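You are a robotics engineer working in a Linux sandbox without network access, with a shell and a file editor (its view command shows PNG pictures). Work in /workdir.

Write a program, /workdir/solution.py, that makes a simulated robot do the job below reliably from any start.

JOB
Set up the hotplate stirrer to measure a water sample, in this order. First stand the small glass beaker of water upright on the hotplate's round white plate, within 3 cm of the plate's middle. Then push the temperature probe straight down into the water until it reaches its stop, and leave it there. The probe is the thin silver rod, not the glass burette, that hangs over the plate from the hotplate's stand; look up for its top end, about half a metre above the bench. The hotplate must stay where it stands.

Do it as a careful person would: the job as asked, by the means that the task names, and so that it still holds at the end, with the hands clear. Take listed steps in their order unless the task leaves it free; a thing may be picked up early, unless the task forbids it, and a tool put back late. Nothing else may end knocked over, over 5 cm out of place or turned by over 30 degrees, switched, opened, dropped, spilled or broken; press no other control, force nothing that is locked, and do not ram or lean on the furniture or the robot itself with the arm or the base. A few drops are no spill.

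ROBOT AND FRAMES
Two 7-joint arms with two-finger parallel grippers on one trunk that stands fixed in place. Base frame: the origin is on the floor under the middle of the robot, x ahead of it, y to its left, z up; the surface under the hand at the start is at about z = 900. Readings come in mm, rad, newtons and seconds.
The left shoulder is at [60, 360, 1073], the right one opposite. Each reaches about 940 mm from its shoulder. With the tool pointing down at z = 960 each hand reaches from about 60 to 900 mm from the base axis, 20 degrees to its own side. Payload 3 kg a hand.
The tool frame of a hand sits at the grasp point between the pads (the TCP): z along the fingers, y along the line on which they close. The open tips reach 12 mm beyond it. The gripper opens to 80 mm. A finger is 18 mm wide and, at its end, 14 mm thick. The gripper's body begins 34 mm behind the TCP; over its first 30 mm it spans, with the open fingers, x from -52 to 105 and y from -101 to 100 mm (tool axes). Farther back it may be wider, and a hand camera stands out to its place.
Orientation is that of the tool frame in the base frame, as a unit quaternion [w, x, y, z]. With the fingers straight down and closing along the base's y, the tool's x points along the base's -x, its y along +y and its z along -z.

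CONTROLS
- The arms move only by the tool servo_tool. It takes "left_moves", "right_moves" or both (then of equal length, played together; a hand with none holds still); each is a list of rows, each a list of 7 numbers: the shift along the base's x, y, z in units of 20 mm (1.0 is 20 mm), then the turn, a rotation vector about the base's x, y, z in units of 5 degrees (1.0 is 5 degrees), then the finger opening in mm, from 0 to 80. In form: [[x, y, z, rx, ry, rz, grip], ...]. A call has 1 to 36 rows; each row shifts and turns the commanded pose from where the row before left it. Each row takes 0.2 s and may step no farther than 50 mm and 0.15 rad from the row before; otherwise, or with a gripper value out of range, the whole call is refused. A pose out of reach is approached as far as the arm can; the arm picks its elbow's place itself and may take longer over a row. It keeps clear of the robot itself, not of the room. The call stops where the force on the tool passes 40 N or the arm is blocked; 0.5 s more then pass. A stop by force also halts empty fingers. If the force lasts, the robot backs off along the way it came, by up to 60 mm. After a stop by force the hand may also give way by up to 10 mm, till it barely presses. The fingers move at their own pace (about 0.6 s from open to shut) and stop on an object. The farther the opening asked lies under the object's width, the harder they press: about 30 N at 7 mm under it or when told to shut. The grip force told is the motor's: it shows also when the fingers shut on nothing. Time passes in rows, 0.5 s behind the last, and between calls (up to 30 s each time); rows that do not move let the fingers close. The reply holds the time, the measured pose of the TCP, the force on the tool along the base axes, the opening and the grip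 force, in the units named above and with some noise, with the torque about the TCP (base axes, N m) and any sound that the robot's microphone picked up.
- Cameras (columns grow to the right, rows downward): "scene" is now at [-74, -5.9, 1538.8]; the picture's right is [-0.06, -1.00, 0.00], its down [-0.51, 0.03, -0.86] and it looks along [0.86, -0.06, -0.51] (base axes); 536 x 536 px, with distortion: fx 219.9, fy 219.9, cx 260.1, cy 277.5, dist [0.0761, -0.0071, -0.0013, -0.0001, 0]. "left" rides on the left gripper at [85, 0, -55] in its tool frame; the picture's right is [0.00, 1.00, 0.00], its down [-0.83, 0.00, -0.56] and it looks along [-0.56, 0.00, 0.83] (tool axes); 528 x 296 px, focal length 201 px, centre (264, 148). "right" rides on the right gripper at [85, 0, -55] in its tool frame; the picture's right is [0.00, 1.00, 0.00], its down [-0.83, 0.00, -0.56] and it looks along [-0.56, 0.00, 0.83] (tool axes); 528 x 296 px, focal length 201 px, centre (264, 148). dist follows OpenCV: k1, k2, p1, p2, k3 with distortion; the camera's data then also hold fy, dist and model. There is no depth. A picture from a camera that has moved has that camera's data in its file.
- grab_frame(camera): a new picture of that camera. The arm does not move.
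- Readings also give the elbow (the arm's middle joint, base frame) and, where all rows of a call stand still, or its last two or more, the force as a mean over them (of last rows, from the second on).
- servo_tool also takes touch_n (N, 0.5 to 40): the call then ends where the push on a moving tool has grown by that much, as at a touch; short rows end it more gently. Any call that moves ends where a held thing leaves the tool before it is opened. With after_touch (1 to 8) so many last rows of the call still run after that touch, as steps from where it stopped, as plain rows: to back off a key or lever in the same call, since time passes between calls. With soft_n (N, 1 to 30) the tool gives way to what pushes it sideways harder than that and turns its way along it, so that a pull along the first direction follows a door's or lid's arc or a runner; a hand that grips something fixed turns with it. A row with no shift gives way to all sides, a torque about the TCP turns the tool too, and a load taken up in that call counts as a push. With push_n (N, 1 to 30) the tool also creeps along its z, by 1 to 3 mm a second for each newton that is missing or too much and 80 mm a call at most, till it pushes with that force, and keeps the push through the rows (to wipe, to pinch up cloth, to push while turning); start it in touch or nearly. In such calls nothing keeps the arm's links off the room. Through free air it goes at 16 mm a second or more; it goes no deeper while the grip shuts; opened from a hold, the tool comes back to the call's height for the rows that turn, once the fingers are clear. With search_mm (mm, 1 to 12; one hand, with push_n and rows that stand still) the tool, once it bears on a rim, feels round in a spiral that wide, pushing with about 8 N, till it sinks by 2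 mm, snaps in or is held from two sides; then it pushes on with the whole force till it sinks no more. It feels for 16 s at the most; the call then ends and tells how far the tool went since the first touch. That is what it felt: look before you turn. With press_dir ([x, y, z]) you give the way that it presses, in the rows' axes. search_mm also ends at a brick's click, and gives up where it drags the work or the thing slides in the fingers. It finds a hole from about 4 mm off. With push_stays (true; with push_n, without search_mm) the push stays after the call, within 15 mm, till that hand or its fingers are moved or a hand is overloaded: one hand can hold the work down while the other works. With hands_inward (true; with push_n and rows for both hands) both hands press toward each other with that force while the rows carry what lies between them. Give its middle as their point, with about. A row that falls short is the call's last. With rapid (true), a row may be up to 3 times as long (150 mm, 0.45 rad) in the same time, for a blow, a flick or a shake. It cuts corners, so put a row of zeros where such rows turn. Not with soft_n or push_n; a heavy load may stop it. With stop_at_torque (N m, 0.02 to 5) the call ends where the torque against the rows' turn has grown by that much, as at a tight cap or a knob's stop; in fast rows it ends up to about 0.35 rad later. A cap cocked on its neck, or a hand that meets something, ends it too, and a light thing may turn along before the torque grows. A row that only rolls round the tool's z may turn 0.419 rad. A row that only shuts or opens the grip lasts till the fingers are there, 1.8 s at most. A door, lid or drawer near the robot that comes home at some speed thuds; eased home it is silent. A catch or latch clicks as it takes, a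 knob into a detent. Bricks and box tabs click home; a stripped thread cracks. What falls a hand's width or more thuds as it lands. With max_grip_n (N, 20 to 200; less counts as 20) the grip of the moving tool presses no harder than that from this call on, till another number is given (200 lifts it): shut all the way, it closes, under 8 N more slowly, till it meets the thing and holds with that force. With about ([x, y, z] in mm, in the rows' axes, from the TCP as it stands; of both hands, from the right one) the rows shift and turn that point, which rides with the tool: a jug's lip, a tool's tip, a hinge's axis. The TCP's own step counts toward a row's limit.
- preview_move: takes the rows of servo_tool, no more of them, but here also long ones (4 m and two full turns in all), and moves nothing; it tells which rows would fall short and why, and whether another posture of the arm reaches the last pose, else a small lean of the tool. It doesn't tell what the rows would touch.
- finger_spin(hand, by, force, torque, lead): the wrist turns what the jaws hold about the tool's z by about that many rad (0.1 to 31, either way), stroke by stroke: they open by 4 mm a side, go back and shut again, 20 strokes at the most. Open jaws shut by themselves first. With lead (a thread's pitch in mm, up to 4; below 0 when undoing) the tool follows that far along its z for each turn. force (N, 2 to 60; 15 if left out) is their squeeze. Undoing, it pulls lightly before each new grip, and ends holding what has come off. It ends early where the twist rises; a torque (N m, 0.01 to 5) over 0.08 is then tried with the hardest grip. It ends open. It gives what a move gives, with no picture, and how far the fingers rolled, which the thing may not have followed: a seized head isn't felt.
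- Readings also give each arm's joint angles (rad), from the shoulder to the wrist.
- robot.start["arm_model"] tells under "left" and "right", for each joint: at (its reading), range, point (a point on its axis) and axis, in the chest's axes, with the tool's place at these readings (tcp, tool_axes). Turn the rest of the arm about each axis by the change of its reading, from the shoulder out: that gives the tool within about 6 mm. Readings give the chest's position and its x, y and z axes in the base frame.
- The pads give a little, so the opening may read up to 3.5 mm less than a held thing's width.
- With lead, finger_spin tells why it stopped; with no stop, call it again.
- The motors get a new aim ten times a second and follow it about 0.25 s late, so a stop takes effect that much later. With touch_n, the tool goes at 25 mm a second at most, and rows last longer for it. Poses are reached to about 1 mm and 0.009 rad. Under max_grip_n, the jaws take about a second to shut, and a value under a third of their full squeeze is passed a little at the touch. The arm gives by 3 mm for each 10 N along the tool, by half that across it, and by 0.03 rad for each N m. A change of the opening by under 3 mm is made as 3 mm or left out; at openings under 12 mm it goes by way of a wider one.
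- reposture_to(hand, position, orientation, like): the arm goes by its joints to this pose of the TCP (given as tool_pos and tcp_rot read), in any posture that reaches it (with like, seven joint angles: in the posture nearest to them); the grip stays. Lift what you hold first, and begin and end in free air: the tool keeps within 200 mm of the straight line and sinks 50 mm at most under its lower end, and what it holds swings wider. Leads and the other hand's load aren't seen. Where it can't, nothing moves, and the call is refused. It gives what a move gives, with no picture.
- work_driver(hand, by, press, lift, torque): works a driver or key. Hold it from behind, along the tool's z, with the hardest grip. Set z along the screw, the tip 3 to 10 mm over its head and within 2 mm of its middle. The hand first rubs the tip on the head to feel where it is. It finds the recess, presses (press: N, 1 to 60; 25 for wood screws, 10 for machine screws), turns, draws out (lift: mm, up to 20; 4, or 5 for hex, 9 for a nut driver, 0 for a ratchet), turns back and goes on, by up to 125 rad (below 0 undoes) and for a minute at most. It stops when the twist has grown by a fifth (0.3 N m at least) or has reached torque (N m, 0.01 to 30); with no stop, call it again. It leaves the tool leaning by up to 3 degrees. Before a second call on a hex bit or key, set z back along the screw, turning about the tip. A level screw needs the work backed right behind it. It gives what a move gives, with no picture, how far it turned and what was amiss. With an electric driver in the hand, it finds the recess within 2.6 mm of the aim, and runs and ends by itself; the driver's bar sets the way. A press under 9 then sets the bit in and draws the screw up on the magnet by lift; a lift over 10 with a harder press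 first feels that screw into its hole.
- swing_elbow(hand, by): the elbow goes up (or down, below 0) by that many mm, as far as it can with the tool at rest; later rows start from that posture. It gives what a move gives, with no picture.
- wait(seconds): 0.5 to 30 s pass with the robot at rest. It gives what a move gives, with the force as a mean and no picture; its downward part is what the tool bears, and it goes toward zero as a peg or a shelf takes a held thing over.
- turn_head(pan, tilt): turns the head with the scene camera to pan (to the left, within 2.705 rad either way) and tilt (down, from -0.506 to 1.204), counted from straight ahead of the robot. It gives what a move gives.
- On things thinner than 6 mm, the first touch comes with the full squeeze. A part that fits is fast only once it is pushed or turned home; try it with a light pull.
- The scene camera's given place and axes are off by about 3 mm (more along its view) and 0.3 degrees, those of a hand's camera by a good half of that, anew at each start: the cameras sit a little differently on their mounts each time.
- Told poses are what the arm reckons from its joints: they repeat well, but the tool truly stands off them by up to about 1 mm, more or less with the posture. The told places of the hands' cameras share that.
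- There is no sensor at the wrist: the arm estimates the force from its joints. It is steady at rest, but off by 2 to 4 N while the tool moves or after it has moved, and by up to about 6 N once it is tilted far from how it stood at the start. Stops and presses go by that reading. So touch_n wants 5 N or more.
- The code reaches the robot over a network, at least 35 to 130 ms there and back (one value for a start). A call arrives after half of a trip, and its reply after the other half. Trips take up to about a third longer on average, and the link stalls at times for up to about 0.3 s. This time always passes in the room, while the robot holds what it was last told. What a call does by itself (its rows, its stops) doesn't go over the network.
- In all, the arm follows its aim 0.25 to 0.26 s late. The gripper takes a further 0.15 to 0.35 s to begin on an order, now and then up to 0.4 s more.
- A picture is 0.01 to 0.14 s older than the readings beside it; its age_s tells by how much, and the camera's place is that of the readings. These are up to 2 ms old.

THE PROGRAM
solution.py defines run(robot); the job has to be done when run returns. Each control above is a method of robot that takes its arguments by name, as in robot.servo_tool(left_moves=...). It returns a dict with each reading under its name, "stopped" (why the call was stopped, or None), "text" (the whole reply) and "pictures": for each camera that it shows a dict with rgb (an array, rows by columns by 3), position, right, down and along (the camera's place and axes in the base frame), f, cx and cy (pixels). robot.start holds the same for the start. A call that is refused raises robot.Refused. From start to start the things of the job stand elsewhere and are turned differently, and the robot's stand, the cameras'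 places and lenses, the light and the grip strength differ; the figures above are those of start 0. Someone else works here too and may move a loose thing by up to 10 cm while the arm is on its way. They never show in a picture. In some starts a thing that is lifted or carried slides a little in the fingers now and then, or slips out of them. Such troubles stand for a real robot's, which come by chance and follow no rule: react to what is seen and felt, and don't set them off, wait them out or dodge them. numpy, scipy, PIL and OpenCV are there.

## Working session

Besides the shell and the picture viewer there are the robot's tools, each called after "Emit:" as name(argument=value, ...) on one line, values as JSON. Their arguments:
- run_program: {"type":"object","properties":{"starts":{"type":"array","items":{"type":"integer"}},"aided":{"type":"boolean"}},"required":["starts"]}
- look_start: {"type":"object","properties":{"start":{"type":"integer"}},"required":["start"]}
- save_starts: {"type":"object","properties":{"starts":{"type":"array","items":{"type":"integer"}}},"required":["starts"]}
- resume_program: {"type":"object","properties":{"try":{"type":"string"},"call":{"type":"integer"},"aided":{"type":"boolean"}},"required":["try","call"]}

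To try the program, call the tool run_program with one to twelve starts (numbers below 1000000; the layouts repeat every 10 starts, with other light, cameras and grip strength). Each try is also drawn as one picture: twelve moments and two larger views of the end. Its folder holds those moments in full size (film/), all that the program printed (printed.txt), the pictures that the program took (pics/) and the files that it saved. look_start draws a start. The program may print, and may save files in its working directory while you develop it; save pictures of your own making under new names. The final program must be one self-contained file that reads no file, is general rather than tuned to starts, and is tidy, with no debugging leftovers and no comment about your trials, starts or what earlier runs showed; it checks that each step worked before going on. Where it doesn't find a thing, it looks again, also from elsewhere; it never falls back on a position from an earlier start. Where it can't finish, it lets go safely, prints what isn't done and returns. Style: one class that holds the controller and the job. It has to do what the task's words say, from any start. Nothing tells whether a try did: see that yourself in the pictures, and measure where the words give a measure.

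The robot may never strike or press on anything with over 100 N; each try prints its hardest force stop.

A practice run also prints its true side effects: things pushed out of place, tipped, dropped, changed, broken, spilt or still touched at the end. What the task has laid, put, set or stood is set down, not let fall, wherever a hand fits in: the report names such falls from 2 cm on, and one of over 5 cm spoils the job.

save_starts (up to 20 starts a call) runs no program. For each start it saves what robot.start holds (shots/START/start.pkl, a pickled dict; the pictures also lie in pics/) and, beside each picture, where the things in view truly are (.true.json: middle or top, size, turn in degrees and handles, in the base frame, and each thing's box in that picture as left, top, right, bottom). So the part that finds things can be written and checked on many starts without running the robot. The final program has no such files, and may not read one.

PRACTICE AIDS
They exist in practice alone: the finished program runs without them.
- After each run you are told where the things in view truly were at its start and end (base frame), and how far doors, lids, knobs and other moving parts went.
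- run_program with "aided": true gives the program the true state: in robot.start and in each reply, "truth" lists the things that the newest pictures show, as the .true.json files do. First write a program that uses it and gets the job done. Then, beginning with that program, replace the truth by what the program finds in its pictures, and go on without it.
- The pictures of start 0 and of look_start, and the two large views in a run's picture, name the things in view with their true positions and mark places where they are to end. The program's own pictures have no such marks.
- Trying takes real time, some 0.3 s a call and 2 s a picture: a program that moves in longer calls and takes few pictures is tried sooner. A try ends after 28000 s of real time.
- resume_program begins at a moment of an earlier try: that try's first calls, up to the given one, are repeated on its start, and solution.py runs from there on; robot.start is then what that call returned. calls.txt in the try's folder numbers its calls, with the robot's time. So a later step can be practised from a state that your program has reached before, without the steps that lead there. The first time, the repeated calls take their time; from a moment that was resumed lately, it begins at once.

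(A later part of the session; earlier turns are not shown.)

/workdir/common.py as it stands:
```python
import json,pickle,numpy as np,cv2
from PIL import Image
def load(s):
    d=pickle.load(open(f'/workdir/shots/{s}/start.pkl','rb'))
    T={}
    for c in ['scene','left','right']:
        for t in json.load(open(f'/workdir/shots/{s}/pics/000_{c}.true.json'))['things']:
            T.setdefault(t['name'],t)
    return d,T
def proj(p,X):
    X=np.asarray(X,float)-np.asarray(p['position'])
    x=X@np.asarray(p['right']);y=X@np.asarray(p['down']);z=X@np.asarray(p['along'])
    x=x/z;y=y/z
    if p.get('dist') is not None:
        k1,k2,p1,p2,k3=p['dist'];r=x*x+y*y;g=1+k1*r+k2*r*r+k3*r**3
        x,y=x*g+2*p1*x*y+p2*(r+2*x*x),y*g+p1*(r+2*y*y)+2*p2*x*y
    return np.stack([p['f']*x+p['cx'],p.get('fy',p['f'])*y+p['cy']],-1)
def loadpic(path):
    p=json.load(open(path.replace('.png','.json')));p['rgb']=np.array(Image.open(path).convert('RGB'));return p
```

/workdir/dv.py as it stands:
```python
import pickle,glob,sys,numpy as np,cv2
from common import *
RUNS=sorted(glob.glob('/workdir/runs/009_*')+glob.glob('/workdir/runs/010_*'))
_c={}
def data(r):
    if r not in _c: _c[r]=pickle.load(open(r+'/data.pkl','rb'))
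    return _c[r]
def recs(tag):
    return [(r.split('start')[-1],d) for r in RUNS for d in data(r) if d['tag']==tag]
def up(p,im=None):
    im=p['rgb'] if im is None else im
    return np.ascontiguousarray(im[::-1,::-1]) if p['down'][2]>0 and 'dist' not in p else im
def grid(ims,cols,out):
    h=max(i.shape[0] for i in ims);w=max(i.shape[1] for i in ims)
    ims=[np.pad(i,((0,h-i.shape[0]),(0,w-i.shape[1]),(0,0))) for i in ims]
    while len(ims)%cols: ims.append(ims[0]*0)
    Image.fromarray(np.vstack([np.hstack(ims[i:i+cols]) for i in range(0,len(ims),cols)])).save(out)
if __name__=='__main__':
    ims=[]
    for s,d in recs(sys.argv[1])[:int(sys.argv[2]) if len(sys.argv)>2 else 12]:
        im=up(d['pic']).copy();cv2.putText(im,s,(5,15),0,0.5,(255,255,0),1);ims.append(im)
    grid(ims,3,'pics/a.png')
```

```bash
cd /workdir && cp solution.py dev/aided_solution.py && cat > solution.py <<'EOF'
"""Stand the beaker of water on the hotplate, then push the temperature probe down into it.

The right hand does the job and measures with its own camera. Lengths are in mm, angles in degrees.
Places are given in the hotplate's frame: x from its panel toward its back, y to the left, both
counted from the middle of the round plate; z is the height above the floor.
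"""
import cv2
import numpy as np
from scipy.spatial.transform import Rotation

BENCH_Z = 900.0

# The hotplate and its stand.
PLATE_Z = BENCH_Z + 83
PANEL_BOX = (-148.3, -100.0, -77.5, 80.3)  # x from, x to, y from, y to
DISPLAY_BOX = (-164.0, -152.6, 2.6, 72.0)
PANEL_SPLIT_Y = 14.5  # red to the left of it, green to the right
KNOB_X, HEAT_KNOB_Y, STIR_KNOB_Y = -130.0, 48.0, -18.0
PROBE_TOP = (16.5, 11.0, PLATE_Z + 456)  # top of the handle, probe raised
PROBE_HANDLE = 36.0
PROBE_TRAVEL = 108.0

# The beaker.
RIM_RADIUS, RIM_HEIGHT = 25.7, 69.5
WATER_RADIUS, WATER_HEIGHT = 23.5, 40.5
GRASP_HEIGHT, GRASP_PITCH = 54.0, 50.0
HELD_WIDTH = (43.0, 57.0)

# The burette hangs too low for the hand to carry the beaker under the probe. So the beaker is
# set down short of it and slid the rest of the way with the fingertips.
SET_DOWN_AT = (-28.0, 5.0, PLATE_Z)
BEAKER_GOAL = (12.0, 8.0, PLATE_Z)
SLIDE_OPENING, SLIDE_REACH = 20.0, 37.0  # the reach runs from the TCP to the beaker's axis

# The hand, in its tool frame.
OPEN = 80.0
PUSH_POINT = (9.0, -45.0, 12.0)  # underside of the right fingertip
FINGER_FACE_X = 9.0
FINGER_EDGES = (  # outline of a finger's side face, as (distance from its pad's face, z)
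    ((9.0, -5.0), (9.0, 10.3)), ((5.0, 9.1), (14.0, 9.9)), ((14.2, 10.3), (14.2, -5.0)),
    ((15.1, -5.1), (26.2, -21.4)), ((26.6, -21.5), (26.6, -27.0)), ((17.8, -21.1), (7.5, -5.8)))

# Least scores at which a thing counts as seen.
PANEL_SEEN, OUTLINE_SEEN, FINGERS_SEEN, BEAKER_SEEN, PROBE_SEEN = 0.6, 0.45, 0.4, 0.32, 0.7


class HotplateSetup:
    """Moves the right arm, finds the things in the pictures and does the job."""

    def __init__(self, robot):
        self.robot = robot
        self.reading = robot.start
        self.opening = OPEN
        self.hotplate = None  # x and y of the plate's middle in the base frame, and the yaw
        self.camera_errors = []
        picture = robot.start["pictures"]["right"]
        self.mount_point = self.rotation.T @ (picture["position"] - self.position)
        self.mount_axes = self.camera_axes(picture) @ self.rotation
        self.calibrated(picture)

    # ------------------------------------------------------------------ the job

    def run(self):
        steps = [("stand the beaker on the plate", self.place_beaker),
                 ("push the probe down into the water", self.lower_probe)]
        try:
            self.find_hotplate()
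            while steps:
                steps[0][1]()
                steps.pop(0)
            print("Done: the beaker stands on the plate and the probe is down at its stop.")
        except (RuntimeError, self.robot.Refused) as trouble:
            print(f"Not done: {'; '.join(name for name, _ in steps)} ({trouble}).")
        try:
            self.withdraw()
        except (RuntimeError, self.robot.Refused) as trouble:
            print(f"The hand could not be drawn clear ({trouble}).")

    def place_beaker(self):
        for _ in range(6):
            found = self.beaker_on_bench()
            if found and not self.fetch_beaker(*found):
                continue
            if self.centre_beaker():
                return
            if not found:
                raise RuntimeError("no upright beaker of water is to be seen")
        raise RuntimeError("the beaker could not be brought to the plate")

    def fetch_beaker(self, foot, yaw):
        """Carry the beaker to the plate. False if it was missed, or lost on the way."""
        foot = self.grasp_beaker(foot, yaw)
        if foot is None:
            return False
        x, y, _ = SET_DOWN_AT
        lane_x = min(self.in_frame(foot)[0], -200)
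        route = [([foot[0], foot[1], PLATE_Z + 22], yaw), (self.at(lane_x, y, PLATE_Z + 22), 0),
                 (self.at(x - 45, y, PLATE_Z + 22), 0), (self.at(x, y, PLATE_Z + 10), 0)]
        for leg, waypoint in enumerate(route):
            arrived = self.try_move(*self.grasp_pose(*waypoint), step=20)
            if not self.holding():
                print("The beaker slipped out of the fingers.")
                self.let_go()
                return False
            if not arrived:
                for earlier in reversed(route[:leg]):
                    self.try_move(*self.grasp_pose(*earlier), step=15)
                self.set_down(foot, yaw)
                return False
        self.set_down(self.at(*SET_DOWN_AT), 0)
        return True

    def grasp_beaker(self, foot, yaw):
        """Look once more from just above the rim, then grip. Gives the beaker's place, or None."""
        hover = foot - 25 * self.heading(yaw) + [0, 0, 97]
        self.move(hover + [0, 0, 60], self.attitude(yaw, 85))
        self.move(hover, self.attitude(yaw, 80), step=25)
        foot, score = self.match_beaker([self.look()], foot, (10, 10))
        if score < BEAKER_SEEN:
            print("The beaker is no longer where it was.")
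        elif self.try_move(*self.grasp_pose(foot, yaw), step=8, touch_n=8):
            self.grip(0, max_grip_n=25)
            if self.holding():
                return foot
            print("The fingers did not close on the beaker.")
        self.grip(OPEN)
        self.move(hover, self.attitude(yaw, 80), step=20)
        self.move(hover + [0, 0, 130])
        return None

    def set_down(self, foot, yaw):
        position, rotation = self.grasp_pose(foot, yaw)
        self.press_down(position, rotation, beyond=8, force=5)
        self.let_go()

    def let_go(self):
        self.grip(OPEN)
        self.move(self.position - 70 * self.rotation[:, 2], step=15)
        self.move([*self.position[:2], BENCH_Z + 240], step=30)

    def centre_beaker(self):
        """Slide the beaker under the probe. False if it does not stand on the plate."""
        for slides_left in range(3, -1, -1):
            foot = self.beaker_on_plate()
            if foot is None:
                return False
            way = np.subtract(BEAKER_GOAL, self.in_frame(foot))
            yaw = np.clip(np.degrees(np.arctan2(way[1], way[0])), -35, 60)
            length = (self.at(*BEAKER_GOAL) - foot) @ self.heading(yaw)
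            if length < 7 or not slides_left:
                break
            self.slide_beaker(foot, yaw, length)
        self.check_beaker(foot)
        return True

    def slide_beaker(self, foot, yaw, length):
        ahead, rotation = self.heading(yaw), self.attitude(yaw, GRASP_PITCH)
        contact = foot - SLIDE_REACH * ahead + [0, 0, 20]
        self.grip(SLIDE_OPENING)
        self.move(contact - 25 * ahead + [0, 0, 60], rotation)
        self.move(contact - 15 * ahead, rotation, step=15)
        self.try_move(contact + length * ahead, rotation, step=3, touch_n=8)
        self.move(contact - 15 * ahead, rotation, step=15)
        self.move(contact - 40 * ahead + [0, 0, 60], rotation)
        self.grip(OPEN)

    def check_beaker(self, foot):
        place = self.in_frame(foot)[:2]
        off_middle, off_probe = np.linalg.norm(place), np.linalg.norm(place - PROBE_TOP[:2])
        print(f"The beaker stands {off_middle:.0f} mm from the plate's middle "
              f"and {off_probe:.0f} mm from the probe's line.")
        if off_middle > 27 or off_probe > WATER_RADIUS - 6:
            raise RuntimeError("the beaker does not stand under the probe")

    def lower_probe(self):
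        self.move(self.at(-200, -50, PLATE_Z + 330))
        for _ in range(3):
            if self.push_probe():
                break
        else:
            raise RuntimeError("the probe did not reach its stop")
        self.move(self.at(-200, -50, PLATE_Z + 330), self.attitude(0, 76))
        foot = self.beaker_on_plate()
        if foot is None:
            raise RuntimeError("the beaker is no longer to be seen on the plate")
        self.check_beaker(foot)

    def push_probe(self):
        """Press the handle down with one fingertip, the burette between the open fingers."""
        top = self.find_probe()
        yaw, rotation = self.push_attitude(top)
        ahead = self.heading(yaw)
        contact = top + ahead - rotation @ PUSH_POINT
        above = contact + [0, 0, 10]
        self.move(above - 60 * ahead, rotation)
        self.move(above, rotation, step=15)
        if np.linalg.norm(self.position - above) > 1:
            self.move(above, rotation)
        stop = contact - [0, 0, PROBE_TRAVEL]
        touched = self.press_down(stop, rotation, beyond=10, force=10)
        stroke = contact[2] - self.position[2]
        self.move(self.position + [0, 0, 20], step=10)
        self.move(self.position - 100 * ahead, step=25)
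        gone = self.rod_score(self.probe_view(68), top[None])[0] < PROBE_SEEN / 2
        print(f"The finger went {stroke:.0f} mm down from the probe's top.")
        return touched and gone and stroke > PROBE_TRAVEL - 5

    def push_attitude(self, top):
        """The first way of holding the hand, best clearance first, that reaches the whole stroke."""
        for yaw, pitch in ((68, 8), (64, 4), (60, 0), (60, 15), (78, 15)):
            rotation = self.attitude(yaw, pitch)
            above = top - rotation @ PUSH_POINT + [0, 0, 10]
            rows = self.rows(above, rotation) + [[0, 0, -PROBE_TRAVEL / 20 - 1, 0, 0, 0, OPEN]]
            if "fall short" not in self.robot.preview_move(right_moves=rows)["text"]:
                return yaw, rotation
        raise RuntimeError("the probe is out of reach")

    def withdraw(self):
        """End with open, empty fingers, well in front of the stand and above the bench's things."""
        if self.hotplate is None:
            return
        if self.holding():
            self.press_down([*self.position[:2], BENCH_Z + GRASP_HEIGHT], self.rotation, 8, 5)
            self.let_go()
        self.move(self.position - 60 * self.rotation[:, 2] * [1, 1, 0] + [0, 0, 30], step=20)
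        self.move(self.at(-280, self.in_frame(self.position)[1], BENCH_Z + 380))

    # ------------------------------------------------------------------ finding the things

    def find_hotplate(self):
        """Spot the panel with the head's camera, then measure with the hand's."""
        picture = self.robot.start["pictures"]["scene"]
        for pan, tilt in ((0, 0.55), (0.45, 0.6), (-0.45, 0.6), (0, 0.9), (None, None)):
            pose, score = self.match_panel(self.layers(picture), (720, 0, 0), (330, 560, 30))
            if score > PANEL_SEEN and self.measure_hotplate(pose):
                return
            if pan is not None:
                self.robot.turn_head(pan=pan, tilt=tilt)
                picture = self.robot.grab_frame(camera="scene")["pictures"]["scene"]
        raise RuntimeError("the hotplate is not to be seen")

    def measure_hotplate(self, pose):
        self.hotplate = pose
        x, y, _ = self.in_frame(self.position)
        self.move(self.at(min(x, -210), y, BENCH_Z + 400))
        for camera, pitch in (((-275, 0), 70), ((-290, -50), 60), ((-290, 50), 60)):
            picture = self.view((*camera, BENCH_Z + 350), 0, pitch)
            pose, score = self.match_panel(picture, self.hotplate, (45, 45, 10))
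            pose, fit = self.search(lambda poses: self.outline_score(picture, poses),
                                    pose, (9, 12, 5), (1, 1, 1), rounds=4)
            if score > PANEL_SEEN and fit > OUTLINE_SEEN:
                self.hotplate = pose
                print(f"The plate's middle is at x {pose[0]:.0f}, y {pose[1]:.0f}.")
                return True
        return False

    def beaker_on_bench(self):
        """The beaker's foot, as two views agree on it, and the yaw to grasp it with; or None."""
        for x, y in ((-290, 0), (-290, 0), (-330, 120), (-330, -100), (-240, 0)):
            overhead = self.view((x, y, BENCH_Z + 350), 0, 74)
            foot, score = self.match_beaker([overhead], self.at(-270, y, BENCH_Z), (170, 260))
            if score < BEAKER_SEEN:
                continue
            x, y, _ = self.in_frame(foot)
            slanted = self.view((min(x - 110, -280), y, BENCH_Z + 320), 0, 66)
            if self.match_beaker([slanted], foot, (6, 6))[1] > BEAKER_SEEN:
                foot, _ = self.match_beaker([overhead, slanted], foot, (6, 6))
                return foot, self.clearest_yaw(overhead, foot)
        return None

    def beaker_on_plate(self):
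        pictures = []
        for yaw, distance, height in ((0, 200, 205), (25, 205, 235), (-20, 215, 225), (0, 240, 190)):
            camera = -distance * self.heading(yaw - self.hotplate[2]) + [0, 0, PLATE_Z + height]
            pictures.append(self.view(camera, yaw, 45))
            if len(pictures) > 1:
                foot, score = self.match_beaker(pictures[-2:], self.at(0, 0, PLATE_Z), (56, 56))
                if score > BEAKER_SEEN:
                    return foot
        return None

    def find_probe(self):
        """The top of the probe's handle, from two views past the burette."""
        expected, pictures = self.at(*PROBE_TOP), []

        def score(tops):
            stray = np.sum((tops - expected)[:, :2] ** 2, axis=1)
            return np.mean([self.probe_score(p, tops) for p in pictures[-2:]], axis=0) - 0.004 * stray

        for yaw in (54, 70, 60, 76):
            pictures.append(self.probe_view(yaw))
            if len(pictures) > 1:
                top, fit = self.search(score, expected, (9, 9, 16), (1, 1, 2), rounds=3)
                if fit > PROBE_SEEN:
                    return top
        raise RuntimeError("the raised probe is not to be seen")

    def probe_view(self, yaw):
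        camera = PROBE_TOP - 195 * self.heading(yaw - self.hotplate[2]) - [0, 0, 40]
        return self.view(camera, yaw, -8)

    def clearest_yaw(self, picture, foot):
        """The yaw that keeps the hand farthest from whatever stands round the beaker."""
        texture = cv2.cornerMinEigenVal(cv2.GaussianBlur(picture["light"], (0, 0), 1), 7)
        texture = np.sqrt(np.abs(texture))
        busy = np.float32(texture > 0.018 + np.percentile(texture, 30))
        bulky = np.float32(cv2.GaussianBlur(busy, (0, 0), 12) > 0.7)
        bulky = cv2.GaussianBlur(cv2.dilate(bulky, np.ones((13, 13))), (0, 0), 4)
        body = [(x, y, BENCH_Z + 85) for x in (-5, -35, -65) for y in (-105, -70, 70, 105)]
        low = [(x, y, BENCH_Z + 45) for x in (-15, 0, 15) for y in (-55, 55)]
        low += [(x, 0, BENCH_Z + 25) for x in (-100, -125)]
        yaws = np.arange(-60.0, 61, 10)
        poses = np.column_stack([np.tile(foot[:2], (len(yaws), 1)), yaws + self.hotplate[2]])
        cost = 0.002 * np.abs(yaws)
        for layer, points, weight in ((bulky, body, 3), (busy, low, 0.4)):
            pixels = self.project(picture, self.placed(poses, points))
            cost += weight * self.sample(layer, pixels).mean(axis=1)
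        return yaws[cost.argmin()]

    # ------------------------------------------------------------------ models of the things

    def match_panel(self, picture, centre, reach):
        """Correlate the brightness and redness of the hotplate's front with the picture."""
        points, looks = [], []
        for y in range(-70, 71, 10):
            for x in (-88, -104, -114, -124, -134, -144, -158, -170):
                z, look = self.panel_z(x), (0, 0)
                from_knob = min(np.hypot(x - KNOB_X, y - k) for k in (HEAT_KNOB_Y, STIR_KNOB_Y))
                if from_knob < 13:
                    z, look = z + 12, (-0.1, 0.7) if y > PANEL_SPLIT_Y else (0, 0)
                elif from_knob < 20:
                    continue
                elif PANEL_BOX[0] < x < PANEL_BOX[1]:
                    look = (-0.3, 0.25) if y > PANEL_SPLIT_Y else (-0.45, -0.15)
                elif DISPLAY_BOX[0] < x < DISPLAY_BOX[1] and y > DISPLAY_BOX[2]:
                    look = (-1.6, 0.1)
                points.append((x, y, z))
                looks.append(look)
        for radius, drop, light in ((52, 0, 0), (67, 6, 0.2), (66, 19, -0.9)):
            points += list(self.arc(radius, PLATE_Z - drop, 130, 230, 6))
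            looks += [(light, 0)] * 6
        looks = np.float32(looks - np.mean(looks, axis=0))
        looks /= np.linalg.norm(looks, axis=0)

        def score(poses):
            pixels, total = self.project(picture, self.placed(poses, points)), 0
            for layer, look, noise in zip(("light", "red"), looks.T, (0.1, 0.06)):
                seen = self.sample(picture[layer], pixels)
                seen -= seen.mean(axis=1, keepdims=True)
                total += seen @ look / np.sqrt((seen ** 2 + noise ** 2).sum(axis=1)) / 2
            return total

        return self.search(score, centre, reach, (9, 9, 10), rounds=5)

    def outline_score(self, picture, poses):
        """How well the edges of the plate, the panel and the display lie on the picture's."""
        dark_inside = [self.arc(68.2, PLATE_Z - 13, 240, 120, 24)]
        for x0, x1, y0, y1 in (PANEL_BOX, DISPLAY_BOX):
            corners = np.array([(x, y, self.panel_z(x)) for x, y in
                                ((x0, y0), (x1, y0), (x1, y1), (x0, y1), (x0, y0))])
            dark_inside += [self.line(a, b, 6) for a, b in zip(corners, corners[1:])]
        steps = []
        for curve in dark_inside:
            left, _, right = self.across(picture, "light", self.placed(poses, curve), 1)
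            steps.append(right - left)
        back = self.arc(68, PLATE_Z, -110, 110, 20)
        left, _, right = self.across(picture, "light", self.placed(poses, back), 1)
        return np.tanh(np.hstack(steps + [np.abs(right - left)])).mean(axis=1)

    def match_beaker(self, pictures, centre, reach):
        """The best place for the beaker's foot on the level of centre, and its score."""
        def score(places):
            return np.mean([self.beaker_score(p, places, centre[2]) for p in pictures], axis=0)

        place, fit = self.search(score, centre[:2], reach, (2, 2), rounds=3)
        return np.append(place, centre[2]), fit

    def beaker_score(self, picture, places, z):
        """The rim is a dark line; the water's surface is darker and bluer than what is round it."""
        to_camera = picture["position"][:2] - places
        poses = np.column_stack([places, np.degrees(np.arctan2(to_camera[:, 1], to_camera[:, 0]))])

        def cue(layer, radius, height, span, gap):
            curve = self.placed(poses, self.arc(radius, z + height, *span, 16))
            return self.across(picture, layer, curve, gap)

        near, far, cues = (-78, 78), (105, 255), []
        for span, weight in (((-100, 100), 0.35), (far, 0.07)):
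            inside, on, outside = cue("light", RIM_RADIUS, RIM_HEIGHT, span, 2)
            cues.append(weight * np.tanh(((inside + outside) / 2 - abs(inside - outside) / 4 - on) / 0.13))
        for layer, height, span, gap, contrast, weight in (
                ("light", WATER_HEIGHT, near, 1.5, -0.15, 0.17),
                ("light", WATER_HEIGHT, far, 1.5, -0.15, 0.16),
                ("blue", WATER_HEIGHT, far, 2.5, 0.06, 0.11),
                ("light", 1.5, near, 2, 0.1, 0.08),
                ("blue", 1.5, near, 3, 0.06, 0.06)):
            inside, _, outside = cue(layer, WATER_RADIUS, height, span, gap)
            cues.append(weight * np.tanh((inside - outside) / contrast))
        return np.sum(cues, axis=0).mean(axis=1)

    def probe_score(self, picture, tops):
        """A thin bright rod that ends under a darker handle, which ends at the top."""
        def strip(aside, low, high):
            return self.upright_strip(picture, tops, aside, low, high)

        foot = -PROBE_HANDLE
        handle = np.minimum(strip(0, foot + 2, foot + 6), strip(1.5, foot + 2, foot + 6))
        rod_ends = np.tanh((strip(0, foot - 6, foot - 2) - handle) / 0.6)
        handle_ends = np.tanh(sum(abs(strip(a, -5, -1.5) - strip(a, 5, 1.5)) for a in (-3, 0, 3)) / 1.2)
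        return 0.55 * self.rod_score(picture, tops) + (0.25 * rod_ends + 0.2 * handle_ends).mean(axis=1)

    def rod_score(self, picture, tops):
        left, on, right = (self.upright_strip(picture, tops, aside, -PROBE_HANDLE - 26, -PROBE_HANDLE - 3)
                           for aside in (-3, 0, 3))
        return np.tanh((on - np.maximum(left, right)) / 0.8).mean(axis=1)

    def upright_strip(self, picture, tops, aside, low, high):
        right = np.cross(tops - picture["position"], [0, 0, 1])
        feet = tops + aside * right / np.linalg.norm(right, axis=1, keepdims=True)
        points = feet[:, None] + np.linspace((0, 0, low), (0, 0, high), 6)
        return self.sample(picture["light"], self.project(picture, points))

    def calibrated(self, picture):
        """Correct the hand camera's place by where it sees the open fingers."""
        picture = self.layers(picture)
        rotation = self.camera_axes(picture).T @ self.mount_axes
        tcp = picture["position"] - rotation @ self.mount_point
        edges = [tcp + self.line(*[(FINGER_FACE_X, side * (OPEN / 2 + y), z) for y, z in edge], 6) @ rotation.T
                 for side in (1, -1) for edge in FINGER_EDGES]

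        def score(shifts):
            sides = [self.across(picture, "light", edge + (shifts @ rotation.T)[:, None], 1) for edge in edges]
            return np.mean([np.tanh(abs(left - right) / 0.6) for left, _, right in sides], axis=(0, 2))

        if self.reading["right_gripper_width"] > OPEN - 1:
            shift, fit = self.search(score, (0, 0, 0), (6, 6, 7), (1, 1, 1), rounds=4)
            if fit > FINGERS_SEEN:
                self.camera_errors.append(shift)
        if self.camera_errors:
            picture["position"] = picture["position"] - rotation @ np.median(self.camera_errors, axis=0)
        return picture

    # ------------------------------------------------------------------ pictures and geometry

    @staticmethod
    def layers(picture):
        """The picture with its log brightness, redness and blueness, which the light changes little."""
        rgb = cv2.GaussianBlur(np.float32(picture["rgb"]), (0, 0), 0.6) + 8
        red, green, blue = cv2.split(np.log(rgb))
        return dict(picture, position=np.array(picture["position"], float),
                    light=np.log(rgb.mean(axis=2)), red=red - green, blue=blue - red)

    @staticmethod
    def camera_axes(picture):
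        return np.array([picture["right"], picture["down"], picture["along"]])

    def project(self, picture, points):
        seen = np.float32(points - picture["position"]) @ np.float32(self.camera_axes(picture).T)
        x, y = (np.clip(seen[..., i] / np.maximum(seen[..., 2], 1), -2, 2) for i in (0, 1))
        if picture.get("dist") is not None:
            k1, k2, p1, p2, k3 = picture["dist"]
            r2 = np.minimum(x * x + y * y, 4)
            gain = 1 + r2 * (k1 + r2 * (k2 + r2 * k3))
            x, y = (x * gain + 2 * p1 * x * y + p2 * (r2 + 2 * x * x),
                    y * gain + 2 * p2 * x * y + p1 * (r2 + 2 * y * y))
        column, row = picture["f"] * x + picture["cx"], picture.get("fy", picture["f"]) * y + picture["cy"]
        return np.float32(np.stack([column, row], axis=-1) - 0.5)

    @staticmethod
    def sample(layer, pixels):
        return cv2.remap(layer, pixels, None, cv2.INTER_LINEAR, borderMode=cv2.BORDER_REPLICATE)

    def across(self, picture, layer, curves, gap):
        """A layer's values gap pixels to the left of, on and gap pixels to the right of each curve."""
        pixels = self.project(picture, curves)
        normal = np.gradient(pixels, axis=1)[..., ::-1] * np.float32([1, -1])
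        normal *= gap / (np.linalg.norm(normal, axis=-1, keepdims=True) + 1e-6)
        return [self.sample(picture[layer], pixels + side * normal) for side in (1, 0, -1)]

    @staticmethod
    def search(score, centre, reach, step, rounds):
        """The best pose on a grid, refined on ever finer grids, and its score."""
        best, reach, step = (np.array(v, float) for v in (centre, reach, step))
        for _ in range(rounds):
            ticks = [c + s * np.arange(-round(r / s), round(r / s) + 1) for c, r, s in zip(best, reach, step)]
            poses = np.stack(np.meshgrid(*ticks), axis=-1).reshape(-1, len(best))
            scores = np.concatenate([score(poses[i:i + 4000]) for i in range(0, len(poses), 4000)])
            best, reach, step = poses[scores.argmax()], np.minimum(reach, 2 * step), step / 2
        return best, float(scores.max())

    @staticmethod
    def placed(poses, points):
        """The points, once for each pose (x, y, yaw)."""
        x, y, z = np.transpose(points)
        cos, sin = np.cos(np.radians(poses[:, 2:])), np.sin(np.radians(poses[:, 2:]))
        return np.stack(np.broadcast_arrays(poses[:, :1] + cos * x - sin * y,
                                            poses[:, 1:2] + sin * x + cos * y, z), axis=-1)

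    @staticmethod
    def arc(radius, z, start, end, count):
        angles = np.radians(np.linspace(start, end, count))
        return np.column_stack([radius * np.cos(angles), radius * np.sin(angles), np.full(count, z)])

    @staticmethod
    def line(start, end, count):
        return np.linspace(start, end, count + 2)[1:-1]

    @staticmethod
    def panel_z(x):
        return BENCH_Z + min(28 + 0.525 * (x + 158), 60)

    def at(self, x, y, z):
        """A place in the hotplate's frame, as a point of the base frame."""
        return self.placed(self.hotplate[None], [(x, y, z)])[0, 0]

    def in_frame(self, point):
        offset = point - self.at(0, 0, 0)
        return np.array([offset @ self.heading(0), offset @ self.heading(90), point[2]])

    def heading(self, yaw):
        angle = np.radians(yaw + self.hotplate[2])
        return np.array([np.cos(angle), np.sin(angle), 0])

    def attitude(self, yaw, pitch):
        """The tool's axes with the fingers pointing along yaw, pitch below level, camera underneath."""
        fingers = np.cos(np.radians(pitch)) * self.heading(yaw) - [0, 0, np.sin(np.radians(pitch))]
        closing = self.heading(yaw + 90)
        return np.column_stack([np.cross(closing, fingers), closing, fingers])

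    def grasp_pose(self, foot, yaw):
        rotation = self.attitude(yaw, GRASP_PITCH)
        return np.add(foot, [0, 0, GRASP_HEIGHT]) - 3 * rotation[:, 2], rotation

    # ------------------------------------------------------------------ the controller

    @property
    def position(self):
        return np.array(self.reading["right_tool_pos"], float)

    @property
    def rotation(self):
        return Rotation.from_quat(np.roll(self.reading["right_tcp_rot"], -1)).as_matrix()

    def holding(self):
        return self.opening == 0 and HELD_WIDTH[0] < self.reading["right_gripper_width"] < HELD_WIDTH[1]

    def rows(self, position, rotation, step=40):
        shift = position - self.position
        turn = Rotation.from_matrix(rotation @ self.rotation.T).as_rotvec()
        count = int(np.ceil(max(np.linalg.norm(shift) / step, np.linalg.norm(turn) / 0.12, 1)))
        return [[*(shift / count / 20).tolist(), *(np.degrees(turn) / count / 5).tolist(), self.opening]] * count

    def servo(self, position, rotation, step=40, **options):
        """Go in a straight line toward a pose. Gives why the robot stopped early, or None."""
        rows = self.rows(position, rotation, step)
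        for first in range(0, len(rows), 36):
            self.reading = self.robot.servo_tool(right_moves=rows[first:first + 36], **options)
            if self.reading["stopped"]:
                break
        return self.reading["stopped"]

    def try_move(self, position, rotation, **options):
        return not self.servo(position, rotation, **options) and np.linalg.norm(self.position - position) < 6

    def move(self, position, rotation=None, **options):
        rotation = self.rotation if rotation is None else rotation
        if not self.try_move(position, rotation, **options):
            if self.reading["stopped"] or not self.try_move(position, rotation, **options):
                raise RuntimeError(self.reading["stopped"] or "a pose is out of reach")

    def press_down(self, expected, rotation, beyond, force):
        """Go down to a touch near the expected place; an earlier touch counts once it repeats."""
        for _ in range(4):
            height = self.position[2]
            if not self.servo(np.subtract(expected, [0, 0, beyond]), rotation, step=4, touch_n=force):
                return False
            if self.position[2] < expected[2] + 2 or self.position[2] > height - 3:
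                break
        return True

    def grip(self, opening, **options):
        self.opening = opening
        self.reading = self.robot.servo_tool(right_moves=[[0] * 6 + [opening]] * 5, **options)

    def view(self, camera, yaw, pitch):
        """A picture from about this place in the hotplate's frame, looking along yaw and pitch."""
        tilt = np.degrees(np.arccos(self.mount_axes[2, 2]))
        rotation = self.attitude(yaw, pitch + tilt)
        stopped = self.servo(self.at(*camera) - rotation @ self.mount_point, rotation)
        if stopped:
            raise RuntimeError(stopped)
        return self.look()

    def look(self):
        return self.calibrated(self.robot.grab_frame(camera="right")["pictures"]["right"])


def run(robot):
    HotplateSetup(robot).run()
EOF
cat > off.py <<'EOF'
from dv import *
import importlib,solution as S
class Fake:
    def __init__(s,st): s.start=st
def job(start):
    j=S.HotplateSetup(Fake(load(int(start))[0]));return j
def foot(d):
    t=d['T']['small glass beaker'];return np.array(t['centre'],float)-[0,0,36]
EOF
cat > t18.py <<'EOF'
from off import *
import time
E=[]
for s in range(60):
    st,T=load(s);P=np.array(T['round hot plate']['top']);j=job(s)
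    b,v=j.match_panel(j.layers(st['pictures']['scene']),(720,0,0),(330,560,30));E.append([*(b[:2]-P[:2]),b[2],v,len(j.camera_errors)])
E=np.array(E);print('scene',E.mean(0).round(2),E.std(0).round(2),E.min(0).round(2),E.max(0).round(2))
E=[]
for s,d in recs('survey'):
    j=job(s);p=j.calibrated(d['pic']);P=d['P']
    b,v=j.match_panel(p,(P[0]+13,P[1]-17,4),(45,45,10))
    b2,v2=j.search(lambda q:j.outline_score(p,q),b,(9,12,5),(1,1,1),4);j.hotplate=b2
    t=time.time();f,v3=j.match_beaker([p],j.at(-270,0,900),(170,260));t=time.time()-t
    E.append([*(b[:2]-P[:2]),b[2],v,*(b2[:2]-P[:2]),b2[2],v2,*(f-foot(d))[:2],v3,j.clearest_yaw(p,f),t])
np.set_printoptions(precision=2,suppress=True,linewidth=200);print(np.array(E))
EOF
python3 t18.py
```

```text
scene [-3.44 -0.37  0.65  0.86  1.  ] [5.12 3.63 0.59 0.03 0.  ] [-16.62 -10.31  -0.62   0.79   1.  ] [8.69 6.06 2.5  0.92 1.  ]
[[ -4.44  -0.69   0.25   0.88  -1.94  -0.06  -0.25   0.66  -0.43   0.62   0.61   0.     0.36]
 [ -2.75   0.44   0.88   0.87  -0.75  -0.06   0.     0.68   0.25  -0.06   0.62 -20.     0.35]
 [ -2.19   0.44   0.88   0.84   0.81   0.31  -0.25   0.74   1.32   0.99   0.64 -40.     0.35]
 [ -1.06   0.44  -0.38   0.86  -0.19   0.06   0.     0.78  -0.19  -0.44   0.61 -40.     0.37]
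 [ -2.19  -1.25   0.88   0.81  -0.06  -0.5    0.     0.72   0.44  -0.5    0.6   40.     0.37]
 [ -5.56  -0.69   0.88   0.87  -2.56  -1.06   0.12   0.76  -2.06  -1.65   0.72   0.     0.36]
 [ -4.44  -0.12   0.88   0.89  -0.56   0.25   0.     0.7   -0.56   0.25   0.59 -20.     0.36]
 [ -5.     1.     0.88   0.86  -2.25   0.25   0.     0.75  -0.75  -0.75   0.63 -10.     0.35]
 [ -2.75   0.44   0.88   0.81   0.12   0.69   0.25   0.65   1.13  -0.99   0.56 -30.     0.34]
 [ -3.31   0.44   0.25   0.86  -0.19   0.94   0.12   0.73   0.31  -0.65   0.63 -10.     0.34]
 [ -2.75   1.     0.88   0.79  -0.62   1.5    0.12   0.64  -0.12   0.41   0.69 -10.     0.33]
 [ -2.19  -0.12   0.25   0.83   0.69   0.12   0.25   0.79   0.69  -1.05   0.69 -20.     0.33]
 [ -3.88  -0.12   0.25   0.87  -0.62   0.     0.25   0.72   0.38  -1.18   0.59 -10.     0.33]
 [ -1.62   1.56   0.88   0.81   0.88   1.31   0.38   0.76   1.38   0.05   0.62  40.     0.33]]
```

```bash
cd /workdir && cat > t19.py <<'EOF'
from off import *
ims=[]
for s,d in recs('survey')[:12]:
    j=job(s);picture=j.calibrated(d['pic'])
    texture = np.sqrt(np.abs(cv2.cornerMinEigenVal(cv2.GaussianBlur(picture["light"], (0, 0), 1), 7)))
    busy = np.float32(texture > 0.018 + np.percentile(texture, 30))
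    b=cv2.GaussianBlur(busy, (0, 0), 12)
    disc=cv2.getStructuringElement(cv2.MORPH_ELLIPSE,(55,55))
    bulky=cv2.morphologyEx(np.float32(cv2.GaussianBlur(busy,(0,0),4)>0.4),cv2.MORPH_OPEN,disc)
    im=picture['rgb']*0.6+np.dstack([busy*0,busy*60,bulky*100])
    ims.append(up(picture,np.clip(im,0,255).astype(np.uint8)))
grid(ims,3,'pics/a.png')
EOF
python3 t19.py
```

```text
(no output)
```

View /workdir/pics/a.png

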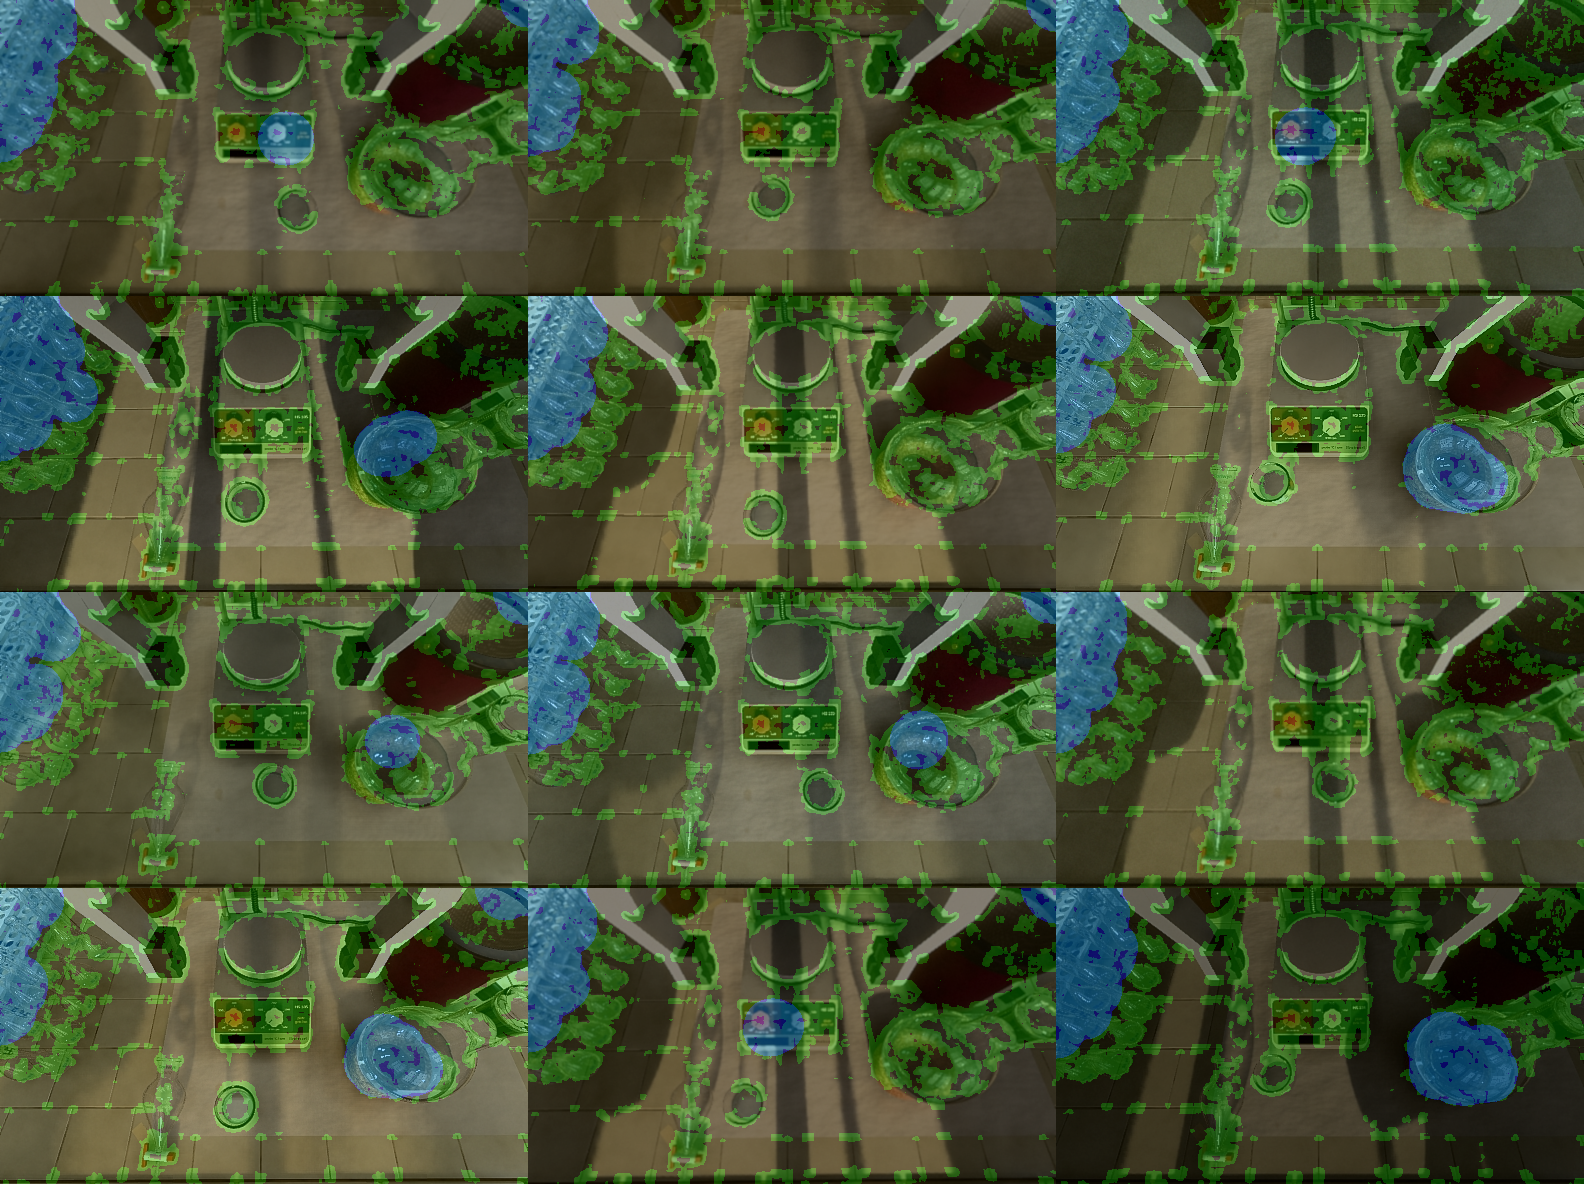

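```bash
cd /workdir && python3 - <<'EOF'
s=open('solution.py').read()
a=s.index('    def clearest_yaw');b=s.index('    # ------------------------------------------------------------------ models of')
s=s[:a]+'''    def clearest_yaw(self, picture, foot):
        """The least turn that keeps the gripper's wide body off bulky things beside the beaker.

        Seen from above, the bare bench is plain and whatever stands on it is full of detail.
        """
        detail = cv2.cornerMinEigenVal(cv2.GaussianBlur(picture["light"], (0, 0), 1), 7)
        detail = np.sqrt(np.abs(detail))
        busy = np.float32(detail > 0.016 + np.percentile(detail, 30))
        x0, x1, y0, y1 = np.add(PANEL_BOX, (-30, 10, -15, 15))
        low_panel = [self.at(x, y, self.panel_z(x)) for x, y in ((x0, y0), (x1, y0), (x1, y1), (x0, y1))]
        cv2.fillConvexPoly(busy, np.int32(self.project(picture, np.array(low_panel))), 0)
        bulk = np.maximum(cv2.GaussianBlur(busy, (0, 0), 18) - 0.33, 0)
        flanks = [(x, y, BENCH_Z + 85) for x in (5, -25, -55) for y in (-112, -85, 85, 112)]
        yaws = np.arange(-50.0, 51, 5)
        poses = np.column_stack([np.tile(foot[:2], (len(yaws), 1)), yaws + self.hotplate[2]])
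        overlap = self.sample(bulk, self.project(picture, self.placed(poses, flanks))).sum(axis=1)
        return yaws[np.argmin(overlap + 0.003 * np.abs(yaws))]

'''+s[b:]
open('solution.py','w').write(s)
EOF
cat > t20.py <<'EOF'
from off import *
BOX=[((-20,-102,-125),(20,102,-34)),((-9,40,-34),(9,62,12)),((-9,-62,-34),(9,-40,12)),((76,-14,-82),(112,14,-48)),((-52,-17,-80),(-27,17,-43))]
def clear(j,f,yaw,P):
    obs=[((-200,-202,985),65)]+[((-200,-202,z),18) for z in (1060,1080,1100)]+[((-130,y,951),15) for y in (48,-18)]+[((x,152,923),r) for x,r in((-255,23),(-280,18),(-336,15))]
    p,R=j.grasp_pose(f,yaw);out=[]
    for c,r in obs:
        q=R.T@(np.array(c)+P*[1,1,0]-p)
        out.append(min(np.linalg.norm(np.maximum(np.maximum(np.array(a)-q,q-np.array(b)),0)) for a,b in BOX)-r)
    return min(out)
spots=[(x,y) for x in (-210,-240,-280,-330) for y in (-140,-110,-90,-70,-44,-20,20,68,100)]
Y={};C={};B={}
for s,d in recs('survey'):
    j=job(s);p=j.calibrated(d['pic']);P=d['P'];j.hotplate=np.array([P[0],P[1],0.])
    print(s,j.clearest_yaw(p,foot(d)),end='; ')
    for sp in spots:
        f=j.at(*sp,900);y=j.clearest_yaw(p,f);Y.setdefault(sp,[]).append(y);C.setdefault(sp,[]).append(clear(j,f,y,P));B[sp]=(clear(j,f,0,P),max(clear(j,f,y,P) for y in range(-50,51,10)))
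print()
for sp in spots: print(sp,'yaw %d..%d'%(min(Y[sp]),max(Y[sp])),'clear min %.0f med %.0f'%(min(C[sp]),np.median(C[sp])),'yaw0 %.0f best %.0f'%B[sp])
EOF
python3 t20.py
```

```text
1 -10.0; 4 -35.0; 2 -30.0; 20 -50.0; 3 -45.0; 37 0.0; 45 -15.0; 48 -15.0; 5 -15.0; 53 -25.0; 6 -5.0; 7 -10.0; 8 -20.0; 9 50.0; 
(-210, -140) yaw -50..-45 clear min -15 med -14 yaw0 -46 best -12
(-210, -110) yaw -50..-45 clear min 3 med 5 yaw0 -44 best 7
(-210, -90) yaw -50..-40 clear min 11 med 16 yaw0 -42 best 21
(-210, -70) yaw -45..-35 clear min 17 med 18 yaw0 -28 best 19
(-210, -44) yaw -35..-30 clear min 23 med 26 yaw0 -5 best 29
(-210, -20) yaw -35..-25 clear min 27 med 31 yaw0 18 best 34
(-210, 20) yaw -45..0 clear min 13 med 35 yaw0 33 best 38
(-210, 68) yaw -10..0 clear min 24 med 24 yaw0 24 best 28
(-210, 100) yaw -5..20 clear min 7 med 22 yaw0 22 best 22
(-240, -140) yaw -25..-20 clear min -9 med -9 yaw0 -23 best 8
(-240, -110) yaw -35..-20 clear min 1 med 5 yaw0 -15 best 25
(-240, -90) yaw -45..-20 clear min 12 med 16 yaw0 -14 best 39
(-240, -70) yaw -45..-20 clear min 26 med 26 yaw0 -7 best 44
(-240, -44) yaw -50..-15 clear min 32 med 32 yaw0 10 best 54
(-240, -20) yaw -50..-10 clear min 42 med 46 yaw0 29 best 56
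(-240, 20) yaw -50..-10 clear min 18 med 30 yaw0 37 best 53
(-240, 68) yaw -15..0 clear min 9 med 9 yaw0 9 best 28
(-240, 100) yaw -25..5 clear min -10 med -0 yaw0 -0 best 13
(-280, -140) yaw 0..0 clear min 10 med 10 yaw0 10 best 33
(-280, -110) yaw -5..0 clear min 15 med 15 yaw0 15 best 53
(-280, -90) yaw 0..0 clear min 25 med 25 yaw0 25 best 67
(-280, -70) yaw 0..5 clear min 20 med 29 yaw0 29 best 76
(-280, -44) yaw 0..0 clear min 40 med 40 yaw0 40 best 81
(-280, -20) yaw -40..5 clear min 48 med 55 yaw0 55 best 64
(-280, 20) yaw -50..50 clear min 16 med 49 yaw0 43 best 62
(-280, 68) yaw -5..0 clear min 11 med 11 yaw0 11 best 33
(-280, 100) yaw -10..0 clear min 0 med 0 yaw0 0 best 13
(-330, -140) yaw 0..0 clear min 57 med 57 yaw0 57 best 73
(-330, -110) yaw 0..5 clear min 56 med 60 yaw0 60 best 87
(-330, -90) yaw -10..0 clear min 67 med 67 yaw0 67 best 101
(-330, -70) yaw -15..0 clear min 75 med 75 yaw0 75 best 112
(-330, -44) yaw 0..0 clear min 85 med 85 yaw0 85 best 90
(-330, -20) yaw 0..35 clear min 58 med 80 yaw0 75 best 80
(-330, 20) yaw 50..50 clear min 78 med 78 yaw0 49 best 78
(-330, 68) yaw 0..0 clear min 14 med 14 yaw0 14 best 41
(-330, 100) yaw 0..15 clear min 4 med 4 yaw0 4 best 23
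```

```bash
cd /workdir && cat > t21.py <<'EOF'
from off import *
for s,d in recs('survey'):
    j=job(s);picture=j.calibrated(d['pic']);P=d['P'];j.hotplate=np.array([P[0],P[1],0.])
    detail = np.sqrt(np.abs(cv2.cornerMinEigenVal(cv2.GaussianBlur(picture["light"], (0, 0), 1), 7)))
    o=[s]
    for k in (0.010,0.016):
        busy = np.float32(detail > k + np.percentile(detail, 30))
        g=np.stack(np.meshgrid(np.arange(-400,-60,2.),np.arange(-330,330,2.),indexing='ij'),-1)
        pts=np.dstack([g+P[:2],np.full(g.shape[:2],965)])
        m=j.sample(busy,j.project(picture,pts))
        m[(g[...,0]>-190)&(abs(g[...,1])<100)]=0
        disc=cv2.getStructuringElement(cv2.MORPH_ELLIPSE,(57,57)).astype(np.float32);disc/=disc.sum()
        b=cv2.filter2D(m,-1,disc,borderType=cv2.BORDER_CONSTANT)
        fl=(g[...,1]<-100)&(g[...,1]>-260);i=np.unravel_index((b*fl).argmax(),b.shape)
        o+=['|',g[i],b[i].round(2),'rest',b[(g[...,1]>-90)&(g[...,1]<230)].max().round(2),'nearest core y',g[...,1][(b>0.62)&(g[...,1]<0)].max() if ((b>0.62)&(g[...,1]<0)).any() else None]
    print(*o)
EOF
python3 t21.py
```

```text
1 | [-192. -186.] 0.95 rest 0.53 nearest core y -134.0 | [-198. -188.] 0.86 rest 0.43 nearest core y -146.0
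4 | [-198. -188.] 0.96 rest 0.48 nearest core y -134.0 | [-196. -188.] 0.88 rest 0.39 nearest core y -148.0
2 | [-198. -184.] 0.96 rest 0.46 nearest core y -130.0 | [-196. -184.] 0.87 rest 0.39 nearest core y -142.0
20 | [-168. -218.] 0.98 rest 0.53 nearest core y -122.0 | [-196. -186.] 0.93 rest 0.45 nearest core y -136.0
3 | [-196. -186.] 0.94 rest 0.48 nearest core y -132.0 | [-196. -188.] 0.84 rest 0.41 nearest core y -144.0
37 | [-196. -188.] 0.98 rest 0.56 nearest core y -138.0 | [-198. -188.] 0.95 rest 0.43 nearest core y -142.0
45 | [-198. -182.] 0.96 rest 0.54 nearest core y -132.0 | [-198. -184.] 0.89 rest 0.42 nearest core y -146.0
48 | [-198. -186.] 0.96 rest 0.61 nearest core y -134.0 | [-198. -186.] 0.89 rest 0.4 nearest core y -144.0
5 | [-196. -186.] 0.93 rest 0.48 nearest core y -132.0 | [-196. -180.] 0.83 rest 0.38 nearest core y -142.0
53 | [-198. -188.] 0.98 rest 0.53 nearest core y -134.0 | [-198. -186.] 0.94 rest 0.39 nearest core y -140.0
6 | [-194. -182.] 0.92 rest 0.52 nearest core y -134.0 | [-194. -182.] 0.83 rest 0.42 nearest core y -144.0
7 | [-192. -186.] 1.0 rest 0.62 nearest core y -138.0 | [-194. -190.] 0.98 rest 0.51 nearest core y -144.0
8 | [-196. -188.] 0.98 rest 0.46 nearest core y -134.0 | [-196. -188.] 0.94 rest 0.37 nearest core y -142.0
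9 | [-196. -182.] 0.93 rest 0.48 nearest core y -132.0 | [-196. -188.] 0.84 rest 0.41 nearest core y -144.0
```

```bash
cd /workdir && python3 - <<'EOF'
s=open('solution.py').read()
a=s.index('    def clearest_yaw');b=s.index('    # ------------------------------------------------------------------ models of')
s=s[:a]+'''    def clearest_yaw(self, picture, foot):
        """The least turn that keeps the gripper's wide body off a bulky thing beside the beaker.

        Seen from above, the bare bench is plain and whatever stands on it is full of detail.
        """
        detail = cv2.cornerMinEigenVal(cv2.GaussianBlur(picture["light"], (0, 0), 1), 7)
        detail = np.sqrt(np.abs(detail))
        busy = np.float32(detail > 0.016 + np.percentile(detail, 30))
        beaker_x, beaker_y, _ = self.in_frame(foot)
        x, y = np.meshgrid(beaker_x + np.arange(-200, 201, 4), beaker_y + np.arange(-240, 241, 4))
        cells = self.placed(self.hotplate[None], [(*cell, BENCH_Z + 65) for cell in zip(x.flat, y.flat)])
        cells = cells.reshape(*x.shape, 3)
        off_hotplate = (x < -190) | (np.abs(y) > 100)
        disc = np.float32(cv2.getStructuringElement(cv2.MORPH_ELLIPSE, (29, 29)))
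        bulk = cv2.filter2D(self.sample(busy, self.project(picture, cells)) * off_hotplate, -1,
                            disc / disc.sum(), borderType=cv2.BORDER_CONSTANT)
        if bulk.max() < 0.65:
            return 0.0
        thing = cells.reshape(-1, 3)[bulk.argmax()] - foot

        def merit(yaw):
            ahead, aside = thing @ self.heading(yaw), abs(thing @ self.heading(yaw + 90))
            gap = np.hypot(max(ahead + 5, -120 - ahead, 0), max(aside - BODY_HALF_WIDTH, 0))
            return min(gap, 70) - 0.1 * abs(yaw)

        return max(np.arange(-60.0, 61, 5), key=merit)

'''+s[b:]
s=s.replace("OPEN = 80.0\n","OPEN = 80.0\nBODY_HALF_WIDTH = 102.0\n")
open('solution.py','w').write(s)
EOF
python3 t20.py | cut -c1-200 | head -20
```

```text
1 0.0; 4 0.0; 2 0.0; 20 0.0; 3 0.0; 37 0.0; 45 0.0; 48 -5.0; 5 0.0; 53 0.0; 6 0.0; 7 0.0; 8 -5.0; 9 0.0; 
(-210, -140) yaw -60..-60 clear min -6 med -6 yaw0 -46 best -12
(-210, -110) yaw -55..-45 clear min 3 med 5 yaw0 -44 best 7
(-210, -90) yaw -40..-35 clear min 7 med 7 yaw0 -42 best 21
(-210, -70) yaw -30..-30 clear min 19 med 19 yaw0 -28 best 19
(-210, -44) yaw -25..-20 clear min 19 med 19 yaw0 -5 best 29
(-210, -20) yaw -10..0 clear min 18 med 21 yaw0 18 best 34
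(-210, 20) yaw 0..0 clear min 33 med 33 yaw0 33 best 38
(-210, 68) yaw 0..0 clear min 24 med 24 yaw0 24 best 28
(-210, 100) yaw 0..0 clear min 22 med 22 yaw0 22 best 22
(-240, -140) yaw -45..-30 clear min -3 med 4 yaw0 -23 best 8
(-240, -110) yaw -25..-15 clear min -4 med 1 yaw0 -15 best 25
(-240, -90) yaw -20..-15 clear min 8 med 8 yaw0 -14 best 39
(-240, -70) yaw -15..-10 clear min 10 med 18 yaw0 -7 best 44
(-240, -44) yaw -10..-5 clear min 17 med 17 yaw0 10 best 54
(-240, -20) yaw 0..0 clear min 29 med 29 yaw0 29 best 56
(-240, 20) yaw 0..0 clear min 37 med 37 yaw0 37 best 53
(-240, 68) yaw 0..0 clear min 9 med 9 yaw0 9 best 28
(-240, 100) yaw 0..0 clear min -0 med -0 yaw0 -0 best 13
(-280, -140) yaw 0..0 clear min 10 med 10 yaw0 10 best 33
```

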